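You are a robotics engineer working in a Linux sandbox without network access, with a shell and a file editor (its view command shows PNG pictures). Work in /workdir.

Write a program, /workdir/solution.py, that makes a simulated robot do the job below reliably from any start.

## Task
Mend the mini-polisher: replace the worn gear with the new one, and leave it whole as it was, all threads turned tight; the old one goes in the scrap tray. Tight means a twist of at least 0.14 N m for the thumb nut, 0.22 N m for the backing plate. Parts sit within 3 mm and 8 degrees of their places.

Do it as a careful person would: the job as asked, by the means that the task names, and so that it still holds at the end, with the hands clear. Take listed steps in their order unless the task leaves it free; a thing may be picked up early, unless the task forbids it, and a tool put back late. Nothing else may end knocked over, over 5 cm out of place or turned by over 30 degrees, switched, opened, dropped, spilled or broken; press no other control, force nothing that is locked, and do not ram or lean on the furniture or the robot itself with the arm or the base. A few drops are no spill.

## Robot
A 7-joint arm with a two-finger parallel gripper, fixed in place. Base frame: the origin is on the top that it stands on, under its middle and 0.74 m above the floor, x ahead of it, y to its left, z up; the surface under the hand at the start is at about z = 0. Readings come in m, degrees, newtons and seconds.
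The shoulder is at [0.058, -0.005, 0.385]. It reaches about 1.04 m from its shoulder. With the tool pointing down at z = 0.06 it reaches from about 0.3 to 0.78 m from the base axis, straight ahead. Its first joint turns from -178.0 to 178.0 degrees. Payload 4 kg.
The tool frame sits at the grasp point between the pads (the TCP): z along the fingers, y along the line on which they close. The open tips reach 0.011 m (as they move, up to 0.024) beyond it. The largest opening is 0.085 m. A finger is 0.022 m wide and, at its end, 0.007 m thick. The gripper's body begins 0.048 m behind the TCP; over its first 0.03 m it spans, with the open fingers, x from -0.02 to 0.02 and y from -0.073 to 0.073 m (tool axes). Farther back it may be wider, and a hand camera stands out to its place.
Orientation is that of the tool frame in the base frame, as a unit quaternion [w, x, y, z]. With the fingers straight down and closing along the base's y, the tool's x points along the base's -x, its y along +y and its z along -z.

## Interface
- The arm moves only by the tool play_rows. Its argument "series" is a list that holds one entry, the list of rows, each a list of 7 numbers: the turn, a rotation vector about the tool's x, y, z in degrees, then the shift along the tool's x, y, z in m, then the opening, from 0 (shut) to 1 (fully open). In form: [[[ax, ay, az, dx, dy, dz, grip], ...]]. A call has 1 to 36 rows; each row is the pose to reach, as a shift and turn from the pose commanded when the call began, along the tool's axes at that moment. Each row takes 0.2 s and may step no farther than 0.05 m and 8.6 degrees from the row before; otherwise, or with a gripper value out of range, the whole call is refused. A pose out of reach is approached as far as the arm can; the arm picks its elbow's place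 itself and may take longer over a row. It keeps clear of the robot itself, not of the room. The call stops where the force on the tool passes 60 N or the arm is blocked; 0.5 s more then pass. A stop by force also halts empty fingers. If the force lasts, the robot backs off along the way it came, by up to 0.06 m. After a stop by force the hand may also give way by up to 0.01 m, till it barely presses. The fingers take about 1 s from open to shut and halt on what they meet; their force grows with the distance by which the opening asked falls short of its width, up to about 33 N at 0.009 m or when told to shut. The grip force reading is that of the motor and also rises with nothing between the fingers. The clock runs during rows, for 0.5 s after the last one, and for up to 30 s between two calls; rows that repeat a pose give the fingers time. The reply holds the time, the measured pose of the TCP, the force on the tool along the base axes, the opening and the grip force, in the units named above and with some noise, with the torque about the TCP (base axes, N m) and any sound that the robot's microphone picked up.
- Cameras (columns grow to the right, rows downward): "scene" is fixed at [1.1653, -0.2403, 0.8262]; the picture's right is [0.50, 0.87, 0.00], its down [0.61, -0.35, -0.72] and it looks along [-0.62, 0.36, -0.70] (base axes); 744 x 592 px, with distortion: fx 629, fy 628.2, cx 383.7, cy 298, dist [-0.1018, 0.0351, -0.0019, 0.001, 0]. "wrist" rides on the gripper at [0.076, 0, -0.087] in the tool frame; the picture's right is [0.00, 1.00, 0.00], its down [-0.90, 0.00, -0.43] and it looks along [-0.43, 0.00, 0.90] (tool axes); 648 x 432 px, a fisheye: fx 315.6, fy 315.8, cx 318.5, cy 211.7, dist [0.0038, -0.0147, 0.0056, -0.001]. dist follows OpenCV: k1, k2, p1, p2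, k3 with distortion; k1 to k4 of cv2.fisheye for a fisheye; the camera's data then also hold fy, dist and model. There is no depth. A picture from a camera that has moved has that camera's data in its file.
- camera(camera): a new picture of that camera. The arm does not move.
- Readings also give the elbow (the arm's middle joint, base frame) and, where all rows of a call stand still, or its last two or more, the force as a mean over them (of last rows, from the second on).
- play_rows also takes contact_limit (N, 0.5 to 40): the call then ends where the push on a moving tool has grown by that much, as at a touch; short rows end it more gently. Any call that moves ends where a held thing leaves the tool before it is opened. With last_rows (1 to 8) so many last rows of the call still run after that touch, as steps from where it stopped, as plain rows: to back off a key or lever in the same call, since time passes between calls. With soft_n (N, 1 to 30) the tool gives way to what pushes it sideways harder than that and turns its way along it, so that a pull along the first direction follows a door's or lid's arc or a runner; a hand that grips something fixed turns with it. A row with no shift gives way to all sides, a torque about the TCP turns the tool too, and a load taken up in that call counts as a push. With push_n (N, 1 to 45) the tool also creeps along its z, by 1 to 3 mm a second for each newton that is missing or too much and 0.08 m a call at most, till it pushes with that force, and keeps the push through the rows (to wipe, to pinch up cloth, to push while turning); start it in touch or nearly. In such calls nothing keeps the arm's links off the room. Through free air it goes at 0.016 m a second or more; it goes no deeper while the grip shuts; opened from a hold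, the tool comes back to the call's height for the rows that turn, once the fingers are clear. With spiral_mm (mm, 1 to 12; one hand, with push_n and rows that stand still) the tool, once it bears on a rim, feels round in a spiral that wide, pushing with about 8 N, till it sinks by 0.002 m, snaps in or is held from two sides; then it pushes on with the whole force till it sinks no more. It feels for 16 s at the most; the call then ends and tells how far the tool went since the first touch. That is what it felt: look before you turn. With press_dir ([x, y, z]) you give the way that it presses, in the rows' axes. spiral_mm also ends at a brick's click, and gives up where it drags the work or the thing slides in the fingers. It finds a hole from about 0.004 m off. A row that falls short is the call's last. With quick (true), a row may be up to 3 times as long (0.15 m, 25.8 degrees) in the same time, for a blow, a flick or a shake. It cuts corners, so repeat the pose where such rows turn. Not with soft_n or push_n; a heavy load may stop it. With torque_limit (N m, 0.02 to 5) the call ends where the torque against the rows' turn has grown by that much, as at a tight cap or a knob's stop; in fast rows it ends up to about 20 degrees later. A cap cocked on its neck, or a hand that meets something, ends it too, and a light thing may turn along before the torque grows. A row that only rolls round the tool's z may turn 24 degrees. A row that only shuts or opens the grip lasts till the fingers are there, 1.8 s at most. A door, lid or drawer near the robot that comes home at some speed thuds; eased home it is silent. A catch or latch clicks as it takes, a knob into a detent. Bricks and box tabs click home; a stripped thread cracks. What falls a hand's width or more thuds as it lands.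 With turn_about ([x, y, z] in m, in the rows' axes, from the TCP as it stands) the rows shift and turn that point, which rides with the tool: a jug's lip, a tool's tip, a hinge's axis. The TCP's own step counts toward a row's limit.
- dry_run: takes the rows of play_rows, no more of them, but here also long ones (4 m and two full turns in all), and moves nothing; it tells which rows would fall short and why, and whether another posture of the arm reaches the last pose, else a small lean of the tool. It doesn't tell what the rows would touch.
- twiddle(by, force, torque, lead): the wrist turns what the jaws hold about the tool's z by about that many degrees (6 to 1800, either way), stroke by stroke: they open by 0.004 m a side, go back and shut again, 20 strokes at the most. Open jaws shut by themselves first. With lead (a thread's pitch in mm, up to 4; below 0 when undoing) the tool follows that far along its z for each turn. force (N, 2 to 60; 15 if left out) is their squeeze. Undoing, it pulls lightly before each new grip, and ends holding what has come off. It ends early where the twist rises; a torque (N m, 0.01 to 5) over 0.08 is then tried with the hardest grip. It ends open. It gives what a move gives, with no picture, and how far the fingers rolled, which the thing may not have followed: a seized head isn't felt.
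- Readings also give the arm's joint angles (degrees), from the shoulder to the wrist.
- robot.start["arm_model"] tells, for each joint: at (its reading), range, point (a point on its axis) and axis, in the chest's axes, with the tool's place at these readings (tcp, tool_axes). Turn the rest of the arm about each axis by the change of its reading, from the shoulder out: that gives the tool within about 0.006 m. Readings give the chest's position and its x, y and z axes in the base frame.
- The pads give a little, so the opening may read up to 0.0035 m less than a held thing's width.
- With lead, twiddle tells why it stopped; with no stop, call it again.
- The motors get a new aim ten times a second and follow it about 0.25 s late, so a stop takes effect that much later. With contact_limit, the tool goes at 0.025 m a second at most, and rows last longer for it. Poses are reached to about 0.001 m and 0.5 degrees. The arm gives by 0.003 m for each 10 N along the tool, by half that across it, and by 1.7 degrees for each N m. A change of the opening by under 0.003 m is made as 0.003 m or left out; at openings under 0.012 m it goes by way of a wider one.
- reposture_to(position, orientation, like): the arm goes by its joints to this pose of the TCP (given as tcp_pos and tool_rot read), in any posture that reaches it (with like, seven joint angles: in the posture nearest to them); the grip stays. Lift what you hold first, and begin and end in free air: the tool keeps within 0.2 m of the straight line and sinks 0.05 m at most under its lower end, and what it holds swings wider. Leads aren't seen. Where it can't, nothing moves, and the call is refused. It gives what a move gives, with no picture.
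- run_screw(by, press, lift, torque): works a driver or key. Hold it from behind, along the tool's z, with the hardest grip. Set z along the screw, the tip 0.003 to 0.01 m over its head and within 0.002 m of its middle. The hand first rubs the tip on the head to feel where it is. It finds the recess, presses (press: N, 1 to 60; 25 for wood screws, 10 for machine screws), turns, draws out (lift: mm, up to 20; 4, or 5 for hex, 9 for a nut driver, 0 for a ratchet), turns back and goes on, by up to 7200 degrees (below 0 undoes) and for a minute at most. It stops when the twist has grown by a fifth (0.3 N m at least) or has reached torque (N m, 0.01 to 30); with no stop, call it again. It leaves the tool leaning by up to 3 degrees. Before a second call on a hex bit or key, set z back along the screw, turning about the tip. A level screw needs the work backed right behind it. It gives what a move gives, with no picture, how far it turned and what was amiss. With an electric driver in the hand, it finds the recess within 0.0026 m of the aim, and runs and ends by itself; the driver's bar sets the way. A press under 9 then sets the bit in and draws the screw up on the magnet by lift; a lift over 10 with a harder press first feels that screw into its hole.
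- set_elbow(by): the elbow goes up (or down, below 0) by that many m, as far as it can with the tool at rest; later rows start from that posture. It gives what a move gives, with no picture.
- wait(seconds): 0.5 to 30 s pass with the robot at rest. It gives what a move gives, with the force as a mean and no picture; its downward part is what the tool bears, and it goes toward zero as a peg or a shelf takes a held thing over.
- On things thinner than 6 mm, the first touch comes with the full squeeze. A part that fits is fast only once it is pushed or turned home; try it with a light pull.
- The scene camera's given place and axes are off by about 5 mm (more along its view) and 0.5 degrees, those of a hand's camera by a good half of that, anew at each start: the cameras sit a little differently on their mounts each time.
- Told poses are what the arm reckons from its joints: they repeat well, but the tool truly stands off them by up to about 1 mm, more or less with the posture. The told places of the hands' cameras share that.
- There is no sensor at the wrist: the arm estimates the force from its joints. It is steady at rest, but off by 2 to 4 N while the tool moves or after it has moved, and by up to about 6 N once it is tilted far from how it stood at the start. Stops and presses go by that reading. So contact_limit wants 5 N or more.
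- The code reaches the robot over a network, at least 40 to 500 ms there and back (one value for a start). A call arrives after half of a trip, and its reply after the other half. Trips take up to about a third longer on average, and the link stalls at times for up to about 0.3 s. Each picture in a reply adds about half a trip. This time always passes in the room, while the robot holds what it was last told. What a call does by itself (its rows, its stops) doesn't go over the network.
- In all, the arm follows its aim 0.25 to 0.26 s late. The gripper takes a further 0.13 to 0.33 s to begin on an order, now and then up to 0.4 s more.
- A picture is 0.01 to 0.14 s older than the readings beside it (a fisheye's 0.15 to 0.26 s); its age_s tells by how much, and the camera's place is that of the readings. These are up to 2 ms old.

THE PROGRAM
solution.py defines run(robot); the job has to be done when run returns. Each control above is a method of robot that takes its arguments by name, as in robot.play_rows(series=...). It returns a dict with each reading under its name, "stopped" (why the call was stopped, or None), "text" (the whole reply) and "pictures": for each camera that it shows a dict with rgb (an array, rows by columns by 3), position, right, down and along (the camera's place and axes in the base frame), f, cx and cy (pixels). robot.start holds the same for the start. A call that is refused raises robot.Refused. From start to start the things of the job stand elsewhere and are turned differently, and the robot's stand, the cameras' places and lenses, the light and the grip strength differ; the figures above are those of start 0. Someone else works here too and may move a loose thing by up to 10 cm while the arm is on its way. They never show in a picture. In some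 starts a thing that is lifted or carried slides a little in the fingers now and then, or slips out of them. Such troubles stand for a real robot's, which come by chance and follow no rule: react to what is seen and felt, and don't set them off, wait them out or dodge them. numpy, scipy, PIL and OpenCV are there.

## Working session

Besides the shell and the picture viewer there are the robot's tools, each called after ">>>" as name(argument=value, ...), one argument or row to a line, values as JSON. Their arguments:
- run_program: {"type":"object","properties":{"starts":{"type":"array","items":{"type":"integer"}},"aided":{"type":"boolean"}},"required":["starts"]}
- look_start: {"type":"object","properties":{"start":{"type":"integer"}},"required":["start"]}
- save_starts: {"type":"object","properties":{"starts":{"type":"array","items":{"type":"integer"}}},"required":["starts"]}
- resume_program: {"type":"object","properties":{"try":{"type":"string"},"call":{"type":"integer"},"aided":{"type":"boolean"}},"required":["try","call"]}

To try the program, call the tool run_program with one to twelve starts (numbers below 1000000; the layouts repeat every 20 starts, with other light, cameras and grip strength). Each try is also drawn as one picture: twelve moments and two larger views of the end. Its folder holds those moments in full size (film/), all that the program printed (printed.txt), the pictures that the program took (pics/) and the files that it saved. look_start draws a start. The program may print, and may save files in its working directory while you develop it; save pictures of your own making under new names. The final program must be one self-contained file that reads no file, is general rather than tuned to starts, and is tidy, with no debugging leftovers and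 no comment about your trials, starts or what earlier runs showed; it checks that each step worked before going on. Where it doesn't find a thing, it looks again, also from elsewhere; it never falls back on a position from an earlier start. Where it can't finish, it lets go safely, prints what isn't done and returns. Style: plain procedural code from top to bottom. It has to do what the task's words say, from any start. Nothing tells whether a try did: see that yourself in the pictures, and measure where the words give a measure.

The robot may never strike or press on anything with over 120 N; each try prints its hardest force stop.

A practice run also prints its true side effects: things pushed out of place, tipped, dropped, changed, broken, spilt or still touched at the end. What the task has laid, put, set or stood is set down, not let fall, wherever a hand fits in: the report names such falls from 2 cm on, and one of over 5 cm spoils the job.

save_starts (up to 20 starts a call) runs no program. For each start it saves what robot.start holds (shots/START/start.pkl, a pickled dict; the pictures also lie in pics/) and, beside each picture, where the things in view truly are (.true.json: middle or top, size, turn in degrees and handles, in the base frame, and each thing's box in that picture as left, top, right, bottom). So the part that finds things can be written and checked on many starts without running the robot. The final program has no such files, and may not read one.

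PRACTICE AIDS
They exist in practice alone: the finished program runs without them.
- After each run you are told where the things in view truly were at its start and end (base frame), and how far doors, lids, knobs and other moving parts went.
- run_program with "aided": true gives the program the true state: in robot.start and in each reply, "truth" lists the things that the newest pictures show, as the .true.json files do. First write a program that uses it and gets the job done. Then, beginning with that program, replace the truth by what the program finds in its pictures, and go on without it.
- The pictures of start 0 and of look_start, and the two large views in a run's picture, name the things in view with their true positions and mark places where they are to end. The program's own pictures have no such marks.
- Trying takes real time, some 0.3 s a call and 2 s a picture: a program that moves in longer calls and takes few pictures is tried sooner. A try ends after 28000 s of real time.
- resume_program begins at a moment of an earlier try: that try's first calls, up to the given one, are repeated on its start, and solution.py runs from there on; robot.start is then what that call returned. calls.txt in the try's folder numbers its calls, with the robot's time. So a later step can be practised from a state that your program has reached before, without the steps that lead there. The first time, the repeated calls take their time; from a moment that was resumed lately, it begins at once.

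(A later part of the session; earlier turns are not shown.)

```bash
cd /workdir; cat src/g_work.py src/h_run.py
```

```text
# ---------------------------------------------------------------- work on the polisher

def working_heading(part, post, undoing):
    if part.pitch:
        return outward(post) + (-STROKE if undoing else STROKE) / 2
    return job.heading + 90 * job.side if part is COVER else job.heading


def feel_on_post(part):
    """Touch the part from above with a fingertip either side of its post; gives the height of its foot, or None."""
    post, post_top = post_of(part)
    opening = 14 * MM
    seated = part.seat + part.height + tip_reach(opening)
    above = seated + post_top - part.seat + 5 * MM
    travel(post, arm.heading if part.pitch else job.heading, opening=opening, height=above)
    move([*post, above], hold=2)
    excess = descend(seated, beyond=5 * MM, step=4 * MM)
    log('feel', part.name, excess * 1000)  # DBG
    return part.seat + excess if excess > -3.5 * MM else None


def holds_on_thread(post):
    """Pull lightly on the gripped part; tells whether its thread holds it, and if so slackens the pull again."""
    start, commanded = tcp()[2], arm.place.copy()
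    shove(post, 6 * MM)
    if tcp()[2] - start > 4.3 * MM:
        return False
    move(commanded, free=False)
    return True


def unscrew(part, foot):
    """Undo the gripped part stroke by stroke until it comes away in the hand."""
    post, _ = post_of(part)
    for _ in range(18):
        rise = np.clip(part.seat + part.thread + 0.5 * MM - foot, 0, part.pitch * STROKE / 360)
        roll(-STROKE, -rise)
        foot += rise
        if foot > part.seat + part.thread - 0.3 * MM and not holds_on_thread(post):
            return
        jaws(part.width + 8 * MM)
        roll(arm.heading - outward(post) + STROKE / 2)
        if not grip(part, part.width):
            raise Slipped
    raise Trouble(f'the {part.name} does not come off its thread')


def wring(post, height):
    """Work a gripped push-fit part along the spindle, twisting it to and fro, until the TCP is at that height."""
    sense, idle = np.sign(height - tcp()[2]), 0
    shove(post, sense * 5 * MM)
    while sense * (height - tcp()[2]) > 0.8 * MM and idle < 3:
        before, lag = tcp()[2], abs(arm.place[2] - tcp()[2])
        roll(90 if arm.heading > outward(post) else -90, -sense * np.clip(11 * MM - lag, 0, 5 * MM))
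        idle = idle + 1 if sense * (tcp()[2] - before) < 0.4 * MM else 0
    move([*post, tcp()[2]], free=False)
    return idle < 3


def grip_on_post(part, foot):
    """Grip a part that sits squarely on its post with its foot at that height; tells whether it does."""
    post, post_top = post_of(part)
    if foot > (post_top - 0.5 * MM if part.push_fit else part.seat + part.thread + 2.5 * MM):
        return False
    reach = tip_reach(part.squeeze or part.width)
    travel(post, working_heading(part, post, True), opening=part.width + (14 if part.squeeze else 10) * MM)
    move([*post, foot + part.height + reach + 6 * MM])
    return descend(foot + part.grasp + reach, beyond=0, step=4 * MM) < 3 * MM and grip(part, part.width)


def pluck(part, place, foot):
    """Lift a part that lies askew on the polisher, gripping it wherever the wide open fingers meet it."""
    jaws(max(arm.opening, arm.reply['grip_width'] + 10 * MM))
    travel(place, job.heading + 90 * job.side, opening=FULL_OPENING, height=foot + part.height + 0.04)
    if descend(max(foot - 4 * MM, part.seat + part.grasp) + tip_reach(part.width), beyond=0, step=4 * MM) > 3 * MM:
        move(arm.place + [0, 0, tip_reach(0) - tip_reach(FULL_OPENING)], free=False)
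    log('PLUCK', part.name, foot)  # DBG
    if not grip(part) or arm.reply['grip_width'] < 12 * MM:
        raise Slipped
    take_hold(part, np.array([*place, foot]), doubt=part.span / 3)
    if not move(arm.place + [0, 0, 0.06], step=0.01, contact_limit=35):
        let_go()
        raise Slipped


def take_off(part, foot):
    """Lift the part whose foot is at that height off its spindle or stud."""
    post, post_top = post_of(part)
    if not grip_on_post(part, foot):
        pluck(part, post, foot)
        return
    grasp = part.grasp + tip_reach(part.squeeze or part.width)
    if part.pitch:
        unscrew(part, foot)
        foot = tcp()[2] - grasp
    take_hold(part, np.array([*post, foot]))
    if part.push_fit and not wring(post, post_top + grasp + 2 * MM):
        let_go()
        raise Slipped
    move([*post, max(post_top + grasp + 0.014, arm.place[2])], step=0.01)


def remove(part):
    """Take a part off the polisher and put it by; if it gets away, find it and take it again."""
    job.places[part.name] = post_of(part)[0]
    for attempt in range(8):
        try:
            foot = feel_on_post(part) if attempt else part.seat
            if foot is None:
                pick_up(part)
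            else:
                take_off(part, foot)
            job.stack_top = max(SPINDLE_TOP, part.seat)
            scrap() if part is WORN_GEAR else park()
            return
        except Slipped:
            log('SLIPPED', part.name)  # DBG
            job.places[part.name] = tcp()[:2]
            jaws(part.width + 10 * MM)
    raise Trouble(f'the {part.name} keeps slipping from the fingers')


def bring_over(part):
    """Carry the part just picked up to above its post; tells whether it still sits in the hand as it was gripped."""
    post, post_top = post_of(part)
    if job.hold.lean and part.pitch:
        return False
    gripped = None if part.squeeze else see_in_hand()
    heading = working_heading(part, post, False)
    if part is COVER:
        heading -= job.hold.ears
    travel(tcp_for([*post, 0], heading), heading, job.hold.lean)
    move(tcp_for([*post, post_top + 6 * MM], arm.heading))
    if part.squeeze:
        return True
    now = see_in_hand()
    return gripped is not None and now is not None and length(now - gripped) < 1.6 * MM


def lower_onto_post(part):
    """Lower the held part over its post, feeling around for it if need be; tells whether it went on."""
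    post, post_top = post_of(part)
    rest = post_top - 1.7 * MM if part.push_fit else part.seat + part.thread
    heading, start = arm.heading, post_top + 3 * MM
    nudges = [np.zeros(2)] + [size * unit(angle) for size, count in ((1.1 * MM, 6), (2.2 * MM, 8))
                              for angle in heading + np.arange(count) * 360 / count]
    for index, nudge in enumerate(nudges):
        turn = (0, 1.5, -1.5)[index % 3] if part is COVER else 0
        move(tcp_for([*(post + nudge), start], heading + turn), heading + turn, free=False)
        excess = descend(tcp_for([*post, rest], heading)[2], step=(2 if rest > post_top - 0.015 else 3) * MM)
        log('lowered', part.name, index, excess * 1000)  # DBG
        if excess < (1.4 if part.push_fit else 2.5) * MM or part.squeeze:
            return True
        start = rest + excess + 2.5 * MM
        move(arm.place + [0, 0, 2.5 * MM], free=False)
    return False


def start_thread(part):
    """Turn the held part on its post under light pressure until the thread has it."""
    post, _ = post_of(part)
    move(arm.place - [0, 0, 1 * MM], free=False)
    for stroke in range(3):
        if stroke:
            move([*arm.place[:2], tcp()[2] + 1.5 * MM], free=False)
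            roll(-STROKE)
            move(arm.place - [0, 0, 3.5 * MM], free=False)
        roll(STROKE, part.pitch * STROKE / 360)
        move([*arm.place[:2], tcp()[2]], free=False)
        if holds_on_thread(post):
            return True
        descend(arm.place[2] - 6 * MM)
    return False


def twisted_tight(part):
    """Let the wrist try the twist that the part is to have; tells whether the part stood up to it."""
    arm.reply = arm.robot.twiddle(by=60, force=30, torque=part.twist, lead=part.pitch / MM)
    show(arm.reply)  # DBG
    arm.opening = arm.reply['grip_width']
    arm.heading = outward(arm.place) + arm.reply['joint angles'][6]
    resync()
    return 'rose' in (arm.reply['stopped'] or '')


def screw_home(part):
    """Run a started part down its thread and tighten it."""
    post, _ = post_of(part)
    lowest = part.seat + part.grasp + tip_reach(part.width)
    turned = STROKE
    for _ in range(16):
        move([*post, arm.place[2]], opening=part.width + 8 * MM, hold=3, free=False)
        roll(arm.heading - outward(post) - STROKE / 2)
        jaws(0)
        start = arm.heading
        sink = np.clip(arm.place[2] - lowest, 0, part.pitch * STROKE / 360)
        free_run = roll(STROKE, sink, torque_limit=part.twist * (0.9 if part.stud else 0.7))
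        turned += start - arm.heading
        log('turned', turned)  # DBG
        if not free_run or turned > 360 * part.thread / part.pitch + STROKE:
            jaws(part.width + 8 * MM)
            if twisted_tight(part):
                return True
    return False


def press_home(part):
    """With the fingertips resting on a push-fit part, press it down until it is seated."""
    post, _ = post_of(part)
    seated = part.seat + part.height + tip_reach(arm.opening)
    for _ in range(24):
        shove(post, -5 * MM)
        if lift_force() > (25 if tcp()[2] < seated + 1.2 * MM else 48):
            break
    move([*post, tcp()[2]], free=False)
    return part.seat + tcp()[2] - seated


def put_on(part):
    """Get the held part onto its post and let go of it there; tells whether that worked."""
    if not (bring_over(part) and lower_onto_post(part)):
        return False
    if part.pitch and not start_thread(part):
        return False
    if part.push_fit:
        wring(tcp()[:2], tcp_for([*job.spindle, part.seat + 1 * MM], arm.heading)[2])
    job.places.pop(part.name)
    end_hold()
    if part.pitch and not screw_home(part):
        raise Trouble(f'the {part.name} does not come tight')
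    jaws(part.width + (14 if part.squeeze else 10) * MM)
    return True


def sits_centred(part):
    """Tells whether a picture from straight above shows the part on the spindle's axis."""
    travel(job.spindle - 0.076 * unit(job.heading), job.heading, height=0.22)
    found = find_upright(look(), part, job.spindle, 0.02, part.seat)
    truth(part.name)  # DBG
    log('centred', [(np.round((f.place - job.spindle) * 1000, 2).tolist(), round(f.score, 2), round(f.agreed, 2)) for f in found])  # DBG
    return bool(found) and length(found[0].place - job.spindle) < 2.3 * MM


def install(part):
    """Fetch a part, fit it and check that it is home; if it is not, take it off and start over."""
    on_post = False
    for _ in range(10):
        try:
            fitted = False
            if not on_post:
                pick_up(part)
                fitted = put_on(part)
                if not fitted:
                    log('NOT ON', part.name)  # DBG
                    park()
                    continue
            job.stack_top = max(SPINDLE_TOP, part.seat + part.height)
            foot, on_post = feel_on_post(part), False
            if foot is None:
                continue
            if part.push_fit:
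                foot = press_home(part)
            log('foot', part.name, (foot - part.seat) * 1000)  # DBG
            in_order = fitted or not (part.pitch or part is COVER)
            if foot < part.seat + 2 * MM and in_order and (part is not PAD or sits_centred(part)):
                job.places.pop(part.name, None)
                return
            take_off(part, foot)
            park()
        except Slipped:
            log('SLIPPED', part.name)  # DBG
            job.places[part.name] = tcp()[:2]
            on_post = length(tcp()[:2] - post_of(part)[0]) < 0.04
            jaws(part.width + 10 * MM)
    raise Trouble(f'the {part.name} cannot be fitted')


# ---------------------------------------------------------------- the job

def locate_polisher():
    """Find the polisher roughly, looking from other places too if need be."""
    pictures = list(arm.robot.start['pictures'].values())
    for direction in (0, 50, -50, 100, -100, None):
        for picture in pictures:
            rough = spot_polisher(picture)
            if rough:
                travel(rough[0], rough[1], height=0.33)
                close = spot_polisher(look())
                if close:
                    return close
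        if direction is not None:
            for step in np.linspace(outward(arm.place), direction, 4)[1:]:
                move([*(BASE_AXIS + 0.45 * unit(step)), 0.42], step)
            pictures = [look(), look('scene')]
    raise Trouble('the polisher is nowhere to be seen')


def survey():
    """Measure the polisher and the camera's mount, and find the free side of the bench, the new gear and the tray."""
    for attempt in range(3):
        job.spindle, job.heading = locate_polisher()
        pictures = []
        for turn in (0, 90, 180, -90):
            heading = outward(job.spindle) + np.clip(wrap(job.heading + turn - outward(job.spindle)), -155, 155)
            travel(job.spindle, heading, height=0.205 + 0.02 * attempt)
            pictures.append(look())
        wide = [look_at(on_polisher(0.05, 0.17 * side), height=0.31) for side in (1, -1)]
        fitted = fit_polisher(pictures + wide, job.spindle, job.heading)
        if fitted:
            break
    else:
        raise Trouble('the thumb nuts cannot be made out')
    job.spindle, job.heading = fitted
    room = {side: np.sum(bench_room(picture, on_polisher(0.03, 0.22 * side), 0.2)[0] > 0.04)
            for side, picture in zip((1, -1), wide)}
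    job.side = max(room, key=room.get)
    job.ears = job.heading + 90 * job.side
    log('side', job.side, room)  # DBG
    gears = [seen for picture in wide + pictures for seen in [spot_part(picture, NEW_GEAR, job.spindle, 0.36)] if seen]
    if gears:
        job.places[NEW_GEAR.name] = max(gears, key=lambda seen: seen.score).place
    search(NEW_GEAR)
    job.tray = find_tray(look('scene'))
    for along, across in ((0.35, 0), (0.2, 0.2), (0.2, -0.2), (-0.15, 0)):
        if job.tray is None:
            job.tray = find_tray(look_at(on_polisher(along, across), height=0.35))
    truth('tray'); log('tray', job.tray)  # DBG
    if job.tray is None:
        raise Trouble('the scrap tray is nowhere to be seen')
    survey_parking()


def withdraw():
    """Set down whatever is still in the hand, and raise the open hand clear."""
    if job.hold:
        with suppress(Trouble, Slipped, arm.robot.Refused):
            park()
    if job.hold:
        with suppress(Slipped):
            descend(0.02, step=4 * MM)
            let_go()
    if arm.opening < 0.01:
        jaws(arm.reply['grip_width'] + 10 * MM)
    move([*arm.place[:2], max(arm.place[2], 0.28)])


def run(robot):
    job.mount, job.hold, job.places, job.stack_top = np.zeros(6), None, {}, PAD.seat + PAD.height
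    steps = [('find the polisher, the new gear and the scrap tray', survey, ())]
    steps += [(f'take off the {part.name}', remove, (part,)) for part in TAKING_APART]
    steps += [(f'fit the {part.name}', install, (part,)) for part in PUTTING_TOGETHER]
    wake(robot)
    for index, (_, step, arguments) in enumerate(steps):
        try:
            log('=====', steps[index][0]); DBG.part = arguments[0].name if arguments else None; dump(index)  # DBG
            step(*arguments)
        except (Trouble, robot.Refused) as trouble:
            print(f'Stopped: {trouble}. Not done:', '; '.join(words for words, _, _ in steps[index:]))
            break
    else:
        print('The new gear is in, the polisher is whole and tight, and the worn gear is in the scrap tray.')
    withdraw()
    look('scene'); truth('')  # DBG
```

```bash
cd /workdir; cat src/c_see.py src/c_slie.py src/f_right.py
```

```text
# ---------------------------------------------------------------- finding things in pictures

def circle_points(centre, radii, count=48):
    """Points on level circles about a centre, by radius and angle, and the outward direction for each angle."""
    angles = np.linspace(0, 2 * np.pi, count, endpoint=False)
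    spokes = np.column_stack([np.cos(angles), np.sin(angles), np.zeros(count)])
    return np.asarray(centre) + np.multiply.outer(radii, spokes), spokes[:, :2]


def edge_grain(view):
    """The edges in a map as complex numbers: the angle is twice their direction, the size nears 1 for a clear edge."""
    smooth = cv2.GaussianBlur(np.sqrt(view), (0, 0), 0.8)
    slope = cv2.Sobel(smooth, -1, 1, 0) + 1j * cv2.Sobel(smooth, -1, 0, 1)
    grain = (slope ** 2).sum(2)
    return grain / (np.abs(grain) + 4)


def roundness(view, radii, cell):
    """For each cell of a map, how well the edges around it run along circles of these radii, from -1 to 1."""
    grain, scores = edge_grain(view), []
    for radius in radii:
        ring = disc(radius / cell + 0.7, radius / cell - 0.7)
        steps = np.arange(len(ring)) - len(ring) // 2
        twice = 2 * np.arctan2(steps[:, None], steps)
        scores.append(cv2.filter2D(grain.real, -1, ring * np.cos(twice))
                      + cv2.filter2D(grain.imag, -1, ring * np.sin(twice)))
    return np.mean(scores, 0)


def fit_circles(picture, centre, radii):
    """Refine the centre of concentric level circles from their edges; also gives the share of edges that agree."""
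    image = cv2.GaussianBlur(picture['rgb'].astype(np.float32), (0, 0), 0.5)
    centre, agreed = np.array(centre, float), 0.0
    for span in (1.6 * MM, 1.1 * MM, 0.9 * MM):
        offsets = np.linspace(-span, span, 25)
        rows, gaps, weights = [], [], []
        for index, radius in enumerate(radii):
            inner, spokes = circle_points(centre, radius + offsets - 0.4 * MM)
            outer, _ = circle_points(centre, radius + offsets + 0.4 * MM)
            contrast = np.linalg.norm(sample(image, project(picture, outer)) - sample(image, project(picture, inner)),
                                      axis=2)
            best = contrast.argmax(0)
            rows.append(np.hstack([spokes, np.tile(np.eye(len(radii))[index], (len(spokes), 1))]))
            gaps.append(offsets[best])
            weights.append(ramp(contrast.max(0), 4, 30) * (best > 0) * (best < len(offsets) - 1))
        rows, gaps, weights = np.vstack(rows), np.concatenate(gaps), np.concatenate(weights)
        misfit = np.zeros(len(gaps))
        for _ in range(6):
            trust = weights / (1 + (misfit / (0.25 * MM)) ** 2)
            change = np.linalg.solve(rows.T * trust @ rows + 0.05 * np.eye(rows.shape[1]), rows.T * trust @ gaps)
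            misfit = gaps - rows @ change
        centre[:2] += change[:2]
        agreed = float(np.mean((weights > 0.2) & (np.abs(misfit) < 0.4 * MM)))
    return centre, agreed


def find_upright(picture, part, near, within, foot=0.0, by_colour=True):
    """The places of upright parts of that kind within some distance of `near`, with scores, the likeliest first."""
    cell = 0.8 * MM
    top = foot + part.height
    view, places = plan_view(picture, near, top, within + 0.03, cell)
    score = roundness(view, part.edges, cell) * (np.linalg.norm(places - near, axis=2) <= within)
    if by_colour:
        inner, outer, tint = part.face
        score *= cv2.filter2D(colour(view, tint), -1, disc(outer / cell, inner / cell - 0.5))
    found = []
    for peak in peaks(score, 3, 0.012 / cell):
        if score[peak] > 0.3:
            centre, agreed = fit_circles(picture, [*places[peak], top], part.edges)
            found.append(SimpleNamespace(place=centre[:2], score=float(score[peak]), agreed=agreed))
    return found


def find_ears(picture, place, foot, expected):
    """The direction of the cover's ear that is nearest to the expected one, from the holes in its ears, or None."""
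    cell = 0.6 * MM
    view, _ = plan_view(picture, place, foot + EAR_HEIGHT, STUD_OFFSET + 0.012, cell)
    directions = expected + np.arange(-90, 90, 1.0)
    spokes = np.array([unit(direction) for direction in directions]) * STUD_OFFSET / cell
    score = sample(roundness(view, [4 * MM], cell), len(view) // 2 + np.stack([spokes, -spokes]))
    best = np.argmax(score.sum(0) + score.max(0))
    if score[:, best].max() < 0.55:
        return None
    side = 1 if score[0, best] >= score[1, best] else -1
    hole = [*(place + side * STUD_OFFSET * unit(directions[best])), foot + EAR_HEIGHT]
    hole, _ = fit_circles(picture, hole, [4 * MM])
    return expected + wrap(bearing_of(side * (hole[:2] - place)) - expected)


def find_tray(picture):
    """The middle of the red scrap tray, or None."""
    cell = 3 * MM
    red = (colour(picture['rgb'], 'red') > 0.6).astype(np.uint8)
    body = [[*on_polisher(x, y), z] for x in np.linspace(0.03, 0.275, 6) for y in (-0.036, 0.036) for z in (0.02, 0.1)]
    cv2.fillConvexPoly(red, cv2.convexHull(project(picture, body).astype(np.int32)), 0)
    view, places = plan_view({**picture, 'rgb': red}, job.spindle, TRAY_RIM, 0.6, cell)
    count, labels = cv2.connectedComponents(cv2.morphologyEx((view > 0.5).astype(np.uint8), cv2.MORPH_OPEN,
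                                                             np.ones((5, 5))))
    best = (0.5, None)
    for label in range(1, count):
        inside = places[labels == label].astype(np.float32)
        middle, sides, _ = cv2.minAreaRect(inside)
        sizes = np.array([len(inside) * cell ** 2, sides[0] * sides[1]]) / TRAY_AREA
        merit = np.minimum(sizes, 1 / np.maximum(sizes, 1e-6)).min()
        if merit > best[0] and min(sides) > 0.085:
            best = (merit, np.array(middle))
    return best[1]


def bench_room(picture, centre, half):
    """A map of how far each place on the bench is from anything that is not bare top or mat, and its cells' x, y."""
    cell = 2 * MM
    view, places = plan_view(picture, centre, 0.0, half, cell)
    view = cv2.GaussianBlur(view, (0, 0), 0.9)
    edges = cv2.morphologyEx(np.log(view + 40), cv2.MORPH_GRADIENT, np.ones((3, 3))).max(2) > 0.11
    grey = (view.max(2) < 1.25 * view.min(2)) & (view.min(2) > 70)
    mat = (colour(view, 'blue') > 0.5) & (view[..., 2] > 55)
    bare = np.pad((grey | mat) & ~edges, 1).astype(np.uint8)
    return cv2.distanceTransform(bare, cv2.DIST_L2, 5)[1:-1, 1:-1] * cell, places


def stud_places(spindle, heading):
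    return [spindle + side * STUD_OFFSET * unit(heading + 90) for side in (-1, 1)]


def fit_polisher(pictures, spindle, heading):
    """Fit the spindle's place, the polisher's heading and the camera's mounting error to the nuts in the pictures."""
    top = LEFT_NUT.seat + LEFT_NUT.height
    mount_spread = np.array([3 * MM] * 3 + [0.006] * 3)
    for within in (0.016, 0.005):
        sightings = []
        for picture in pictures:
            for index, stud in enumerate(stud_places(spindle, heading)):
                for nut in find_upright(picture, LEFT_NUT, stud, within, LEFT_NUT.seat)[:1]:
                    if nut.score > 0.5 and nut.agreed > 0.6:
                        sightings.append((picture, index, project(picture, [*nut.place, top])))
        if len(sightings) < 6:
            return None

        def misfit(values):
            studs = stud_places(values[:2], values[2])
            pixels = [project(picture, [*studs[index], top], values[3:]) - seen for picture, index, seen in sightings]
            return np.concatenate([*pixels, 0.3 * values[3:] / mount_spread])

        fit = least_squares(misfit, [*spindle, heading, *job.mount], x_scale=[MM, MM, 1, *mount_spread],
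                            loss='soft_l1', f_scale=0.7)
        spindle, heading, job.mount = fit.x[:2], fit.x[2], fit.x[3:]
        log('calib', len(sightings), fit.x[:3], fit.x[3:] * 1000, 'rms', float(np.sqrt(np.mean(fit.fun[:-6] ** 2))))  # DBG
    return (spindle, heading) if np.median(np.abs(fit.fun[:-6])) < 1.0 else None


# ---------------------------------------------------------------- finding parts that have fallen over

FINE_CELL = 0.8 * MM
FALSE_COLOURS = np.random.default_rng(1).uniform(0, 255, (20, 3)).astype(np.float32)


def surface_points(part, turn):
    """Points on the rims of a turned part, measured from its middle."""
    return (np.vstack([one.rims.reshape(-1, 3) for one in part.layers]) - [0, 0, part.height / 2]) @ turn.T


def resting_turns(part):
    """The ways in which a part can lie on a level top."""
    turns = []
    for tilt in part.rests:
        directions = range(0, 360, 20) if tilt % 180 else range(0, 180, 8) if part is COVER else [0]
        turns += [Rotation.from_euler('ZY', [direction, tilt], degrees=True).as_matrix() for direction in directions]
    return turns


def tints_of(part):
    return sorted({one.tint for one in part.layers if one.tint})


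def evidence(part, picture, near, within):
    """The edges and the part's colours in a map of the bench around a place."""
    margin = round((part.span / 2 + 0.014) / FINE_CELL)
    view, places = plan_view(picture, near, part.height / 2, within + margin * FINE_CELL, FINE_CELL)
    grain = edge_grain(view)
    return SimpleNamespace(eye=camera_pose(picture)[0], near=near, margin=margin,
                           edges=np.dstack([grain.real, grain.imag]).astype(np.float32),
                           tints=np.dstack([colour(view, tint) for tint in tints_of(part)]).astype(np.float32),
                           places=places[margin:-margin, margin:-margin])


def draw_part(part, turn, middle, seen):
    """The numbers of the part's faces as they would show in a map; odd for the sides of layers, even for their ends."""
    faces = np.zeros((2 * seen.margin + 1,) * 2, np.uint8)
    eye_level = (seen.eye - middle) @ turn[:, 2] + part.height / 2
    for index, one in sorted(enumerate(part.layers), key=lambda entry: -abs(entry[1].middle - eye_level)):
        rays = middle + (one.rims - [0, 0, part.height / 2]) @ turn.T - seen.eye
        cast = seen.eye[:2] + rays[..., :2] * (part.height / 2 - seen.eye[2]) / rays[..., 2:]
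        corners = np.round(((cast - middle[:2]) / FINE_CELL + seen.margin) * 16).astype(np.int32)
        cv2.fillConvexPoly(faces, cv2.convexHull(corners.reshape(-1, 2)), 2 * index + 1, shift=4)
        cv2.fillConvexPoly(faces, corners[int(eye_level > one.middle)], 2 * index + 2, shift=4)
    return faces


def match_pose(part, turn, lift, views):
    """Where the part, turned like that and raised off the bench by `lift`, fits the maps best, and how well.
    It may be hidden in one map out of four."""
    height, scores = lift - surface_points(part, turn)[:, 2].min(), []
    face_tints = [None] + [one.tint for one in part.layers for _ in range(2)]
    palette = np.array([[tint == face for tint in tints_of(part)] for face in face_tints], np.float32)
    unlike_bench = [tint in ('brass', 'green', 'brown') for tint in tints_of(part)]
    for seen in views:
        faces = draw_part(part, turn, np.array([*seen.near, height]), seen)
        outline = cv2.morphologyEx(faces, cv2.MORPH_GRADIENT, np.ones((3, 3))) > 0
        around = (cv2.dilate(faces, np.ones((13, 13))) > 0) & (cv2.dilate(faces, np.ones((5, 5))) == 0)
        grain = edge_grain(FALSE_COLOURS[faces]) * outline
        grain -= grain[outline].mean() * outline  # so that one straight edge cannot pass for a long shape
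        grain /= np.sum(np.abs(grain) ** 2)
        tints = palette[faces] / palette[faces].sum() - np.multiply.outer(around / around.sum(), unlike_bench)
        edge_fit = cv2.matchTemplate(seen.edges, np.dstack([grain.real, grain.imag]).astype(np.float32), cv2.TM_CCORR)
        tint_fit = cv2.matchTemplate(seen.tints, tints.astype(np.float32), cv2.TM_CCORR)
        scores.append(edge_fit * np.maximum(tint_fit, 0))
    score = np.sort(scores, 0)[len(views) // 4:].mean(0)
    best = np.unravel_index(np.argmax(score), score.shape)
    return SimpleNamespace(turn=turn, lift=lift, middle=np.array([*views[0].places[best], height]),
                           score=float(score[best]))


def score_of(pose):
    return pose.score


def spot_fallen(picture, part, near, within):
    """The likeliest poses of the part within some distance of `near`, whichever way up it lies."""
    tile, turns, found = 0.04, resting_turns(part), []
    steps = np.arange(-round(within / tile / 2), round(within / tile / 2) + 1) * 2 * tile
    for middle in (near + [x, y] for x in steps for y in steps if math.hypot(x, y) < within + tile / 2):
        seen = evidence(part, picture, middle, tile + 2 * MM)
        if seen.tints.sum() * FINE_CELL ** 2 > part.waist[0] * part.height / 3:
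            found.append(max((match_pose(part, turn, 0.0, [seen]) for turn in turns), key=score_of))
    return sorted(found, key=score_of, reverse=True)


def fit_pose(pictures, part, near):
    """The pose of the part at about that place that agrees best with pictures from several sides."""
    views = [evidence(part, picture, near, 0.014) for picture in pictures]
    rough = [match_pose(part, turn, lift, views) for turn in resting_turns(part) for lift in (0.0, 0.008)]
    fitted = []
    for pose in sorted(rough, key=score_of)[-4:]:
        views = [evidence(part, picture, pose.middle[:2], 0.006) for picture in pictures]
        pose = match_pose(part, pose.turn, pose.lift, views)
        for angle in (12, 12, 8, 8, 4, 4, 2):
            swings = Rotation.from_rotvec(angle * np.vstack([np.eye(3), -np.eye(3)]), degrees=True).as_matrix()
            tries = [(pose.turn @ swing, pose.lift) for swing in swings]
            tries += [(pose.turn, max(0.0, pose.lift + sense * angle * MM / 4)) for sense in (-1, 1)]
            pose = max([pose] + [match_pose(part, turn, lift, views) for turn, lift in tries], key=score_of)
        fitted.append(pose)
    return max(fitted, key=score_of)


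# ---------------------------------------------------------------- standing up a part that has fallen over

def inspect(part, near):
    """The pose of the part at about that place, from pictures from four sides, and a map of the room around it."""
    along, across = ((near - job.spindle) @ unit(job.heading + turn) for turn in (0, 90 * job.side))
    stands = [on_polisher(along + ahead, job.side * max(across + aside, min(across, -0.06)))
              for ahead, aside in ((0.03, 0.11), (0.08, 0), (0.03, -0.11), (-0.04, 0))]
    pictures = [look_at(stand, height=0.19) for stand in stands]
    pose = fit_pose(pictures, part, near)
    truth(part.name[-6:])  # DBG
    log('POSE', part.name, pose.middle, 'tilt', round(tilt_of(pose.turn)), 'dir', round(bearing_of(pose.turn[:, 2])), 'lift', pose.lift, 'score', pose.score)  # DBG
    return pose, bench_room(look_at(pose.middle[:2] - 0.03 * unit(job.heading), height=0.3), pose.middle[:2], 0.2)


def tilt_left(part, axis, lean):
    """How far off upright the part is with the hand at that lean, given its axis in the tool's frame."""
    upward = (tool_axes(0, lean) @ axis)[2]
    return math.degrees(math.acos(np.clip(upward if 180 in part.rests else abs(upward), -1, 1)))


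def tilt_cost(tilt):
    """A part that is let go when tilted by more than about 80 degrees is apt to fall back."""
    return tilt / 4 + 12 * ramp(tilt, 72, 85)


def turns_with_lean(axis):
    """Tells whether a part with this axis in the tool's frame lies squarely across the line on which the jaws close."""
    return abs(axis[1]) < 0.2


def wide_opening(part):
    return math.hypot(part.waist[0], part.height) + 12 * MM


def waist_grasps(part, pose, room):
    """Poses of the hand that grip a lying part, each with its cost. Cheap are those from which leaning the hand turns
    the part upright; the others serve to get it out of a tight corner."""
    waist = pose.middle + pose.turn[:, 2] * (part.waist[1] - part.height / 2)
    lengthwise = bearing_of(pose.turn[:, 1 if part is COVER else 2])
    grasps = []
    for turn, lean in itertools.product(range(0, 360, 15), (-50, -42, -30, -15, 0, 15, 30, 45, 55, 62)):
        heading = reachable_heading(lengthwise + turn, waist)
        axes = tool_axes(heading, lean)
        axis = pose.turn[:, 2] @ axes
        tilt = min(tilt_left(part, axis, later) for later in range(-48, 63, 5)) if turns_with_lean(axis) else 120
        off_ears = abs(wrap(2 * turn)) / 2 if part is COVER else 0
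        lowest = pose.lift + 2 * MM - 0.008 * axes[2, 2] + 0.011 * abs(axes[2, 0])
        for higher in (0, 4) if off_ears <= 45 else ():
            place = ([*waist[:2], max(waist[2], lowest + higher * MM)]
                     - (tip_reach(part.squeeze or part.waist[0]) - 0.008) * axes[:, 2])
            grasps.append((tilt_cost(tilt) + off_ears / 10 + higher + lean_cost(place, heading, lean)
                           + pose_cost(place, heading, lean, wide_opening(part), room),
                           np.array([*place, heading, lean])))
    return grasps


def righting_poses(part, turn, spot):
    """Poses of the hand that rest the held part on that spot, with their costs; `turn` is its turn in the hand."""
    width = arm.reply['grip_width']
    points = job.hold.foot + surface_points(part, turn)
    squarely = turns_with_lean(turn[:, 2]) and between_fingers(part, part.waist[0])
    poses = []
    for heading, lean in itertools.product(outward(spot) + np.arange(-150, 151, 15),
                                           [*range(-60, 64, 4), job.hold.lean] if squarely else [job.hold.lean]):
        axes = tool_axes(heading, lean)
        lowest = min((points @ axes[2]).min(), hand_points(0, axes, width)[0][:, 2].min() - 1 * MM)
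        place = np.array([*(spot - (axes @ job.hold.foot)[:2]), -lowest])
        poses.append((tilt_cost(tilt_left(part, turn[:, 2], lean)) + lean_cost(place, heading, lean)
                      + pose_cost(place, heading, lean, width, job.room), np.array([*place, heading, lean])))
    return poses


def route_to(pose):
    """The way down to a low pose, on which the hand leans fully only above that place."""
    here, there = [*arm.place[:2], SWING_HEIGHT, arm.heading], [*pose[:2], SWING_HEIGHT, pose[3]]
    return [[*here, arm.lean], [*here, np.clip(arm.lean, -25, 25)], [*there, np.clip(pose[4], -25, 25)],
            [*there, pose[4]], pose + [0, 0, 0.07, 0, 0]]


def swing_down(choices, slack):
    """Bring the hand down to the cheapest pose that it can reach; tells whether it came within `slack` of one."""
    poses = [pose for cost, pose in sorted(choices, key=lambda choice: choice[0]) if cost < 0.85 * UNFIT]
    for attempt in range(3 if poses else 0):
        if attempt:
            unwind()
        pose = next((pose for pose in poses[:30 + 60 * attempt] if can_follow(route_to(pose) + [pose])), None)
        if pose is None:
            continue
        log('RIGHT pose', np.round(pose, 3).tolist(), 'cost', [round(cost, 1) for cost, other in choices if other is pose])  # DBG
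        if all(move(stop[:3], *stop[3:]) for stop in route_to(pose)) and descend(pose[2], 0, 4 * MM) < slack:
            return True
        poses = [other for other in poses if abs(other[3] - pose[3]) > 20 or abs(other[4] - pose[4]) > 12]
    return False


def stand_up(part, near):
    """If the part lies at that place, carry it to a free spot and set it down there as upright as the wrist allows.
    Tells whether it was there; one that lay upside down needs this twice."""
    pose, room = inspect(part, near)
    if pose.score < 0.32:
        return False
    job.places[part.name] = pose.middle[:2]
    survey_parking()
    jaws(wide_opening(part))
    try:
        if swing_down(waist_grasps(part, pose, room), 5 * MM) and grip(part):
            take_hold(part, pose.middle, arm.lean)
            turn, spot = arm.axes.T @ pose.turn, room_for(part, 0.07)[1]
            if not swing_down(righting_poses(part, turn, spot), 12 * MM):
                raise Trouble(f'the {part.name} cannot be stood up')
            log('RIGHT released at tilt', tilt_left(part, turn[:, 2], arm.lean), spot)  # DBG
            end_hold()
            job.places[part.name] = spot
    except Slipped:
        log('SLIPPED while righting', part.name)  # DBG
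        job.places[part.name] = tcp()[:2]
    jaws(wide_opening(part))
    unwind()
    return True
```

```bash
cd /workdir; cat src/d_arm.py src/e_plan.py src/dbg.py; cat dev/drop.py; cat dev/build.py dev/mk2.py
```

```text
# ---------------------------------------------------------------- arm

def axes_of(quaternion):
    return Rotation.from_quat(np.roll(quaternion, -1)).as_matrix()


def tool_axes(heading, lean=0.0):
    """Fingers down with the camera's side toward the heading; a lean swings the fingertips toward that side."""
    return Rotation.from_euler('ZY', [heading, -lean], degrees=True).as_matrix() @ np.diag([1.0, -1.0, -1.0])


def tip_reach(width):
    """How far the fingertips reach beyond the TCP at that opening."""
    link = 0.05715
    sine = 0.6428 - (FULL_OPENING - width) / 2 / link
    return 0.011 + link * (math.sqrt(1 - sine * sine) - 0.766)


def outward(place):
    """The heading that points away from the robot at that place; the wrist is in mid-range there."""
    return bearing_of(np.asarray(place)[:2] - BASE_AXIS)


def tcp():
    return np.array(arm.reply['tcp_pos'])


def lift_force():
    return arm.reply.get('mean force', arm.reply['force'])[2]


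def resync():
    """Take the measured pose as the commanded one."""
    arm.place, arm.axes, arm.samples = tcp(), axes_of(arm.reply['tool_rot']), 1
    arm.heading += wrap(bearing_of([-arm.axes[1, 1], arm.axes[0, 1]]) - arm.heading)
    arm.lean = bearing_of([-arm.axes[2, 2], arm.axes[2, 0]])


def between_fingers(part, width=None):
    """Tells whether the fingers, closed on the part, have it; where a width is given, whether they have it there."""
    if part.squeeze:
        return arm.reply['grip_force'] > 0.6
    if width is None:
        return arm.reply['grip_width'] > 4 * MM
    return width - 4 * MM < arm.reply['grip_width'] < width + 3 * MM


def grip(part, width=None):
    """Close the fingers on a part; tells whether they have it. Foam of unknown width is squeezed bit by bit."""
    jaws(part.squeeze)
    while width is None and arm.opening > 0.014 and arm.reply['grip_force'] < 2.5:
        jaws(arm.opening - 7 * MM)
    return between_fingers(part, width)


def row_to(pose):
    """The turn and shift that lead from the commanded pose to another: x, y, z, heading and lean."""
    return [*Rotation.from_matrix(arm.axes.T @ tool_axes(*pose[3:])).as_rotvec(degrees=True),
            *(pose[:3] - arm.place) @ arm.axes]


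def series_of(rows):
    return [[[*map(float, row), min(1.0, arm.opening / FULL_OPENING)] for row in rows]]


def can_follow(route):
    """Tells whether the arm could go through these poses from where it is."""
    route = np.vstack([[*arm.place, arm.heading, arm.lean], route])
    poses = [start + (end - start) * share for start, end in zip(route, route[1:]) for share in (0.25, 0.5, 0.75, 1)]
    DBG.n += 1  # DBG
    text = arm.robot.dry_run(series=series_of(map(row_to, poses)))['text']
    log('dry', route[-1], text[:130])  # DBG
    return 'every row is in reach' in text


def play(rows, **options):
    """Play rows at the present opening; tells whether they ran to their end."""
    arm.reply = arm.robot.play_rows(series=series_of(rows), **options)
    show(arm.reply)  # DBG
    if job.hold and ('left the tool' in (arm.reply['stopped'] or '') or not between_fingers(job.hold.part)):
        resync()
        end_hold()
        raise Slipped
    return not arm.reply['stopped'] and 'out of reach' not in arm.reply['text']


def move(place=None, heading=None, lean=None, opening=None, step=0.04, hold=0, free=True, **options):
    """Go straight to a pose; tells whether it was reached. In free air the readings trim the commanded pose."""
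    start = np.array([*arm.place, arm.heading, arm.lean])
    goal = np.array([*(arm.place if place is None else place), arm.heading if heading is None else heading,
                     arm.lean if lean is None else lean])
    if opening is not None:
        arm.opening = opening
    way = goal - start
    count = max(1, math.ceil(length(way[:3]) / step), math.ceil(np.abs(way[3:]).sum() / 7.5))
    for first in range(0, count, 22):
        poses = [start + way * (i + 1) / count for i in range(first, min(count, first + 22))]
        rows = [row_to(pose) for pose in poses]
        if not play(rows + rows[-1:] * hold, **options):
            if arm.reply['stopped'] and length(way[3:]) < 1 < length(way[:3]) / MM:
                along = way[:3] / length(way[:3])
                arm.place = arm.place + along * ((tcp() - arm.place) @ along)
            else:
                resync()
            return False
        arm.place, arm.heading, arm.lean = poses[-1][:3], poses[-1][3], poses[-1][4]
        arm.axes = tool_axes(arm.heading, arm.lean)
        if free and length(way[:3]) > 5 * MM:
            arm.samples += 1
            gain = max(1 / arm.samples, 0.1)
            turn = Rotation.from_matrix(arm.axes.T @ axes_of(arm.reply['tool_rot'])).as_rotvec()
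            arm.place = arm.place + gain * (tcp() - arm.place)
            arm.axes = arm.axes @ Rotation.from_rotvec(gain * turn).as_matrix()
    return True


def jaws(opening):
    arm.opening = opening
    if not play([[0] * 6]):
        resync()


def roll(degrees, sink=0.0, **options):
    """Turn about the upright tool, clockwise seen from above, and sink meanwhile; tells whether it got there."""
    count = max(1, math.ceil(abs(degrees) / 22))
    done = play([[0, 0, degrees * i / count, 0, 0, sink * i / count] for i in range(1, count + 1)], **options)
    share = 1.0
    if not done:
        middle = arm.heading - degrees / 2
        now = axes_of(arm.reply['tool_rot'])
        share = 0.5 - wrap(bearing_of(now[:, 0]) - middle) / degrees
    arm.place = arm.place - [0, 0, sink * share]
    arm.heading -= degrees * share
    arm.axes = arm.axes @ Rotation.from_euler('z', degrees * share, degrees=True).as_matrix()
    return done


def descend(height, beyond=5 * MM, step=2 * MM):
    """Go down gently to meet something with the TCP at about that height; gives how far above it the hand stands."""
    for _ in range(6):
        if move([*arm.place[:2], height - beyond], step=step, free=False, contact_limit=6):
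            break
        stopped_at = tcp()[2]
        if stopped_at < height + 1.5 * MM:
            break
        move(arm.place - [0, 0, 2.5 * MM], hold=2, free=False)
        if stopped_at - tcp()[2] < 1.2 * MM:
            move([*arm.place[:2], tcp()[2]], free=False)
            break
    return tcp()[2] - height


def shove(axis, rise):
    """Push or pull one step along an upright axis, allowing for the way the loaded arm bends outward."""
    load = tcp()[2] - arm.place[2] - rise / 2
    return move([*(axis - 0.42 * load * unit(outward(axis))), arm.place[2] + rise], hold=2, free=False)


def look(camera='wrist'):
    """A picture, taken once the arm has come to rest."""
    arm.reply = arm.robot.wait(seconds=0.5)
    DBG.n += 1  # DBG
    reply = arm.robot.camera(camera=camera)
    keep(reply, camera)  # DBG
    return reply['pictures'][camera]


def unwind():
    """Raise the hand and bring the arm into the posture from which the wrist can roll far both ways."""
    direction = outward(arm.place)
    place = [*map(float, BASE_AXIS + 0.42 * unit(direction)), 0.45]
    move([*arm.place[:2], max(arm.place[2], SWING_HEIGHT)])
    move(place, lean=0)
    for turn in (0, 90, -90):
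        orientation = np.roll(Rotation.from_matrix(tool_axes(direction + turn)).as_quat(), 1)
        try:
            arm.reply = arm.robot.reposture_to(position=place, orientation=orientation.tolist(),
                                               like=[direction, 20, 0, 85, 0, 80, turn])
        except arm.robot.Refused as refusal:
            log('refused', refusal)  # DBG
            continue
        show(arm.reply)  # DBG
        log(arm.reply['joint angles'])  # DBG
        arm.heading = direction + turn
        resync()
        return


def wake(robot):
    """Take over the arm as it stands."""
    arm.robot, arm.reply, arm.opening = robot, robot.start, FULL_OPENING
    joints = robot.start['joint angles']
    arm.heading = outward(tcp()) + joints[6]
    resync()
    if min(joints[1], joints[3], joints[5]) < 0 or max(abs(joints[2]), abs(joints[4])) > 90:
        unwind()


# ---------------------------------------------------------------- room for the hand

def on_polisher(along, across):
    return job.spindle + along * unit(job.heading) + across * unit(job.heading + 90)


def post_of(part):
    """Where the spindle or stud of a part stands, and the height of its top."""
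    if part.stud:
        return on_polisher(0, part.stud * STUD_OFFSET), STUD_TOP
    return job.spindle, max(SPINDLE_TOP, part.seat)


def polisher_gap(points, headroom=0.01):
    """The level distance from each point to those bits of the polisher that reach up to it, or nearly."""
    points = np.asarray(points)
    along, across = ((points[..., :2] - job.spindle) @ unit(job.heading + turn) for turn in (0, 90))
    gap = np.ones(along.shape)
    for start, end, half_width, top in POLISHER_BLOCKS:
        distance = np.hypot(along - np.clip(along, start, end), across - np.clip(across, -half_width, half_width))
        gap = np.where(points[..., 2] < top + headroom, np.minimum(gap, distance), gap)
    return gap


def hand_points(place, axes, opening):
    """Points on the outside of the fingers, and of the rest of the hand with its camera, in the base frame."""
    fingers = [[x, side * (opening / 2 + y), tip_reach(opening) - z]
               for x in (-0.011, 0, 0.011) for side in (-1, 1) for y, z in ((0.002, 0), (0.008, 0), (0.014, 0.025))]
    knuckles = [[x, side * (0.045 + opening / 3), -0.045] for x in (-0.02, 0.02) for side in (-1, 1)]
    palm = [[*(0.053 * unit(angle)), z] for angle in range(0, 360, 45) for z in (-0.082, -0.14)]
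    camera = [[x, y, z] for x, z in ((0.06, -0.07), (0.087, -0.085), (0.1, -0.125)) for y in (-0.025, 0.025)]
    return place + np.array(fingers) @ axes.T, place + np.array(knuckles + palm + camera) @ axes.T


def in_reach(place, axes):
    return 0.255 < length(place - WRIST_TO_TCP * axes[:, 2] - SHOULDER) < 0.715


def reachable_heading(heading, place):
    """The same heading, counted so that the wrist has it within its range at that place."""
    return outward(place) + wrap(heading - outward(place))


def gaps_at(room, points):
    """What a map of the room on the bench holds at a two-dimensional array of points."""
    gaps, places = room
    return sample(gaps.astype(np.float32), (points[..., :2] - places[0, 0]) / (places[0, 1, 0] - places[0, 0, 0]))


def pose_cost(place, heading, lean, opening, room=None):
    """How unfit a low pose of the hand is: out of reach, near the polisher or over things on the bench."""
    axes = tool_axes(heading, lean)
    fingers, body = hand_points(place, axes, opening)
    finger_gap, body_gap = polisher_gap(fingers, 0.0).min(), polisher_gap(body).min()
    if (not in_reach(place, axes) or not in_reach(place + [0, 0, 0.05], axes) or min(finger_gap, body_gap) <= 0
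            or abs(wrap(heading - outward(place))) > 160 or body[:, 2].min() < 0.007):
        return UNFIT
    cost = 15 * ramp(finger_gap, 0.006, 0) + 25 * ramp(body_gap, 0.02, 0)
    if room is not None:
        under_fingers, under_body = (gaps_at(room, points[None])[0] for points in (fingers, body))
        cost += 3 * np.mean(under_fingers < 0.004) + 3 * np.mean(under_body < 0.004)
        cost += 15 * np.any((under_body < 0.015) & (body[:, 2] < 0.035))
    return cost


def lean_cost(place, heading, lean):
    """How unfit a leaning pose is for the wrist: near the polisher, on the cluttered side or in line with the arm."""
    fingerward = tool_axes(heading, lean)[:, 2]
    wrist = place - np.outer([0.18, 0.25, WRIST_TO_TCP], fingerward) - [0, 0, 0.06]
    cluttered = ramp(-job.side * (wrist[-1, :2] - job.spindle) @ unit(job.heading + 90), -0.05, 0.1)
    in_line = ramp(abs(wrap(bearing_of(fingerward) - outward(place))), 60, 35)
    return (UNFIT * ramp(polisher_gap(wrist).min(), 0.07, 0.045) + abs(lean) / 30
            + ramp(abs(lean), 15, 45) * (15 * cluttered + 8 * in_line))


def travel(place, heading, lean=0.0, opening=None, height=0.0):
    """Go to above a place, high enough for the hand and what it holds to pass over the polisher."""
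    below_tcp = length(job.hold.foot) + job.hold.doubt if job.hold else tip_reach(0)
    height = max(height, job.stack_top + 0.014 + below_tcp)
    heading = reachable_heading(heading, place)
    if arm.place[2] < height - 0.004:
        move([*arm.place[:2], height])
    if abs(arm.lean) < 0.5 and abs(heading - arm.heading) > 60:
        on_the_way = outward(arm.place) + np.clip(heading - outward(arm.place), -STROKE / 2, STROKE / 2)
        roll(arm.heading - on_the_way)
    if not move([*place[:2], height], heading, lean, opening):
        unwind()
        move([*place[:2], height], heading, lean)


def look_at(place, heading=None, height=0.25):
    """A picture of the bench around a place, from as near above it as the arm can come."""
    heading = job.heading if heading is None else heading
    stand = place - 0.03 * unit(heading) - BASE_AXIS
    travel(BASE_AXIS + stand / length(stand) * np.clip(length(stand), 0.3, 0.66), heading, height=height)
    return look()


def room_for(part, wanted):
    """The nearest spot on the bench that has the wanted room to spare around a part, or else the roomiest:
    how much it has, its place, and the direction for the cover's ears."""
    gaps, places = job.room
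    gaps = np.minimum(gaps, polisher_gap(np.dstack([places, np.zeros(gaps.shape)])) - 0.05)
    for other in ALL_PARTS:
        if other is not part and other.name in job.places:
            gaps = np.minimum(gaps, np.linalg.norm(places - job.places[other.name], axis=2) - other.span / 2)
    radius = np.linalg.norm(places - BASE_AXIS, axis=2)
    spare = [np.where((radius > 0.33) & (radius < 0.67), gaps - part.waist[0] / 2, -1.0)]
    directions = range(0, 180, 15)
    if part is COVER:
        at_ears = [[gaps_at((gaps, places), places + side * STUD_OFFSET * unit(direction)) for side in (-1, 1)]
                   for direction in directions]
        spare = np.minimum(spare, np.min(at_ears, 1) - 0.012)
    merit = 20 * np.minimum(spare, wanted) - np.linalg.norm(places - job.spindle, axis=2)
    index, row, column = np.unravel_index(np.argmax(merit), merit.shape)
    return float(spare[index][row, column]), places[row, column], directions[index]


import pickle, time as _time
from PIL import Image
LOG = open('log.txt', 'a')
DBG = SimpleNamespace(n=0, t0=_time.process_time())
def log(*a):
    print(*[np.round(x, 4) if isinstance(x, (np.ndarray, float, np.floating)) else x for x in a], file=LOG); LOG.flush()
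def show(r):
    import sys
    f = sys._getframe(2); names = []
    while f and len(names) < 3 and f.f_code.co_name != 'run':
        names.append(f.f_code.co_name); f = f.f_back
    DBG.n += 1
    R = axes_of(r['tool_rot'])
    log('#%d' % DBG.n, '<'.join(names), 't', r['clock'], 'p', r['tcp_pos'], 'a %.1f' % math.degrees(math.atan2(R[0,1], -R[1,1])), 'F', r.get('mean force', r['force']), 'Tz', r['wrist_torque'][2], 'w', r['grip_width'], 'gf', r['grip_force'], 'J', [round(r['joint angles'][i]) for i in (0, 2, 6)], (r['stopped'] or '')[:110])
    extra=[l for l in r['text'].split('\n') if not l.startswith(('clock','tcp_pos','tool_rot','force:','wrist_torque','grip_width','grip_force','joint angles','elbow','chest','joints allow','mean force','stopped in row'))]
    if extra: log('    |', ' / '.join(extra)[:400])
def keep(r, cam):
    import sys
    DBG.n += 1
    name = '%04d_%s' % (DBG.n, sys._getframe(2).f_code.co_name)
    pickle.dump(dict(picture=r['pictures'][cam], truth=r.get('truth'), mount=job.mount.copy(), reply={k: v for k, v in arm.reply.items() if k not in ('pictures', 'truth')}, part=getattr(DBG, 'part', None), job={k: v for k, v in vars(job).items() if k in ('spindle', 'heading')}), open(name + '.pkl', 'wb'))
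    DBG.truth = r.get('truth') or []
    log('#%d' % DBG.n, 'PIC', name, cam)
def truth(name):
    for t in getattr(DBG, 'truth', []):
        if name in t['name']: log('   T', t['name'], t.get('centre', t.get('top')), 'yaw', t['yaw'], 'tilt', t.get('tilt'), t.get('foot_top_z'))


def dump(index):
    pickle.dump(dict(n=DBG.n, job={k: v for k, v in vars(job).items() if k != 'hold'}, arm={k: v for k, v in vars(arm).items() if k not in ('robot', 'reply')}), open('state%02d.pk' % index, 'wb'))


def tilt_of(turn):
    return math.degrees(math.acos(np.clip(turn[2, 2], -1, 1)))


_take_off, _bring_over = take_off, bring_over
RNG = SimpleNamespace(g=None, left={})
def drop(part, phase):
    key = (part.name, phase)
    if RNG.g is None:
        RNG.g = np.random.default_rng(int(abs(job.mount).sum() * 1e7))
    RNG.left.setdefault(key, 1)
    if RNG.left[key] <= 0 or not job.hold or job.hold.doubt or RNG.g.random() < SKIP:
        RNG.left[key] = 0
        return
    RNG.left[key] -= 1
    post, top = post_of(part)
    if RNG.g.random() < 0.65:
        off = RNG.g.uniform(0, 0.006) * unit(RNG.g.uniform(0, 360))
    else:
        off = RNG.g.uniform(0.006, 0.04) * unit(job.heading + 90 * job.side + RNG.g.uniform(-50, 50))
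    foot = max(job.stack_top if phase == 'on' else max(SPINDLE_TOP, part.seat), top) + 0.014
    move(tcp_for([*post, foot], arm.heading))
    move(tcp_for([*(post + off), foot], arm.heading))
    let_go()
    arm.robot.wait(seconds=1.5)
    look()
    T = [t for t in DBG.truth if t['name'] in part.name]
    if part.stud:
        T = [t for t in T if all(length(np.array(t['centre'][:2]) - q) > 0.004 for n, q in job.places.items() if n != part.name and 'nut' in n)]
    def rel(t):
        d = np.array(t['centre'][:2]) - job.spindle
        return [round(1000 * float(d @ unit(job.heading))), round(1000 * float(d @ unit(job.heading + 90))), round(1000 * t['centre'][2])], t.get('tilt')
    log('DROP', phase, part.name, 'off', round(length(off) * 1000), '->', [rel(t) for t in T])
    raise Slipped
def take_off(part, foot):
    _take_off(part, foot)
    drop(part, 'off')
def bring_over(part):
    ok = _bring_over(part)
    if ok: drop(part, 'on')
    return ok
SKIP = 0.3
import sys, glob, re
final = len(sys.argv) > 1 and sys.argv[1] == 'final'
names = sorted(glob.glob('/workdir/src/[a-z]_*.py'))
text = ''
for n in names:
    text += open(n).read()
    if n.endswith('a_parts.py') and not final: text += open('/workdir/src/dbg.py').read()
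if final:
    text = ''.join(l for l in text.splitlines(True) if not l.rstrip().endswith('# DBG'))
    text = text.replace('Refused as refusal:', 'Refused:')
for extra in sys.argv[1:]:
    if extra.endswith('.py'): text += '\n\n' + open(extra).read()
compile(text, 'solution.py', 'exec')
open('/workdir/solution.py', 'w').write(text)
print(len(text.splitlines()), 'lines')
"""python3 dev/mk2.py body.py RUN:STATE:CALL ... : harness that picks its job state by the robot's clock"""
import sys,base64,subprocess
body=sys.argv[1]; table={}
for spec in sys.argv[2:]:
    run,idx,call=spec.split(':')
    t=float(open(f'/workdir/runs/{run}/calls.txt').read().split('\n')[int(call)-1].split()[1])
    table[t]=(int(idx),base64.b64encode(open(f'/workdir/runs/{run}/state{int(idx):02d}.pk','rb').read()).decode())
open('/tmp/harness.py','w').write(f'''
TABLE={table!r}
def restore(robot):
    import base64
    idx, blob = TABLE[min(TABLE, key=lambda t: abs(t - robot.start['clock']))]
    s = pickle.loads(base64.b64decode(blob))
    vars(job).update(s['job']); job.hold = None
    vars(arm).update(s['arm']); arm.robot, arm.reply = robot, robot.start
    arm.heading = outward(tcp()) + robot.start['joint angles'][6]; resync(); arm.samples = 5
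    arm.opening = robot.start['grip_width']
    return idx
'''+open(body).read())
subprocess.run(['python3','/workdir/dev/build.py','/tmp/harness.py'])
```

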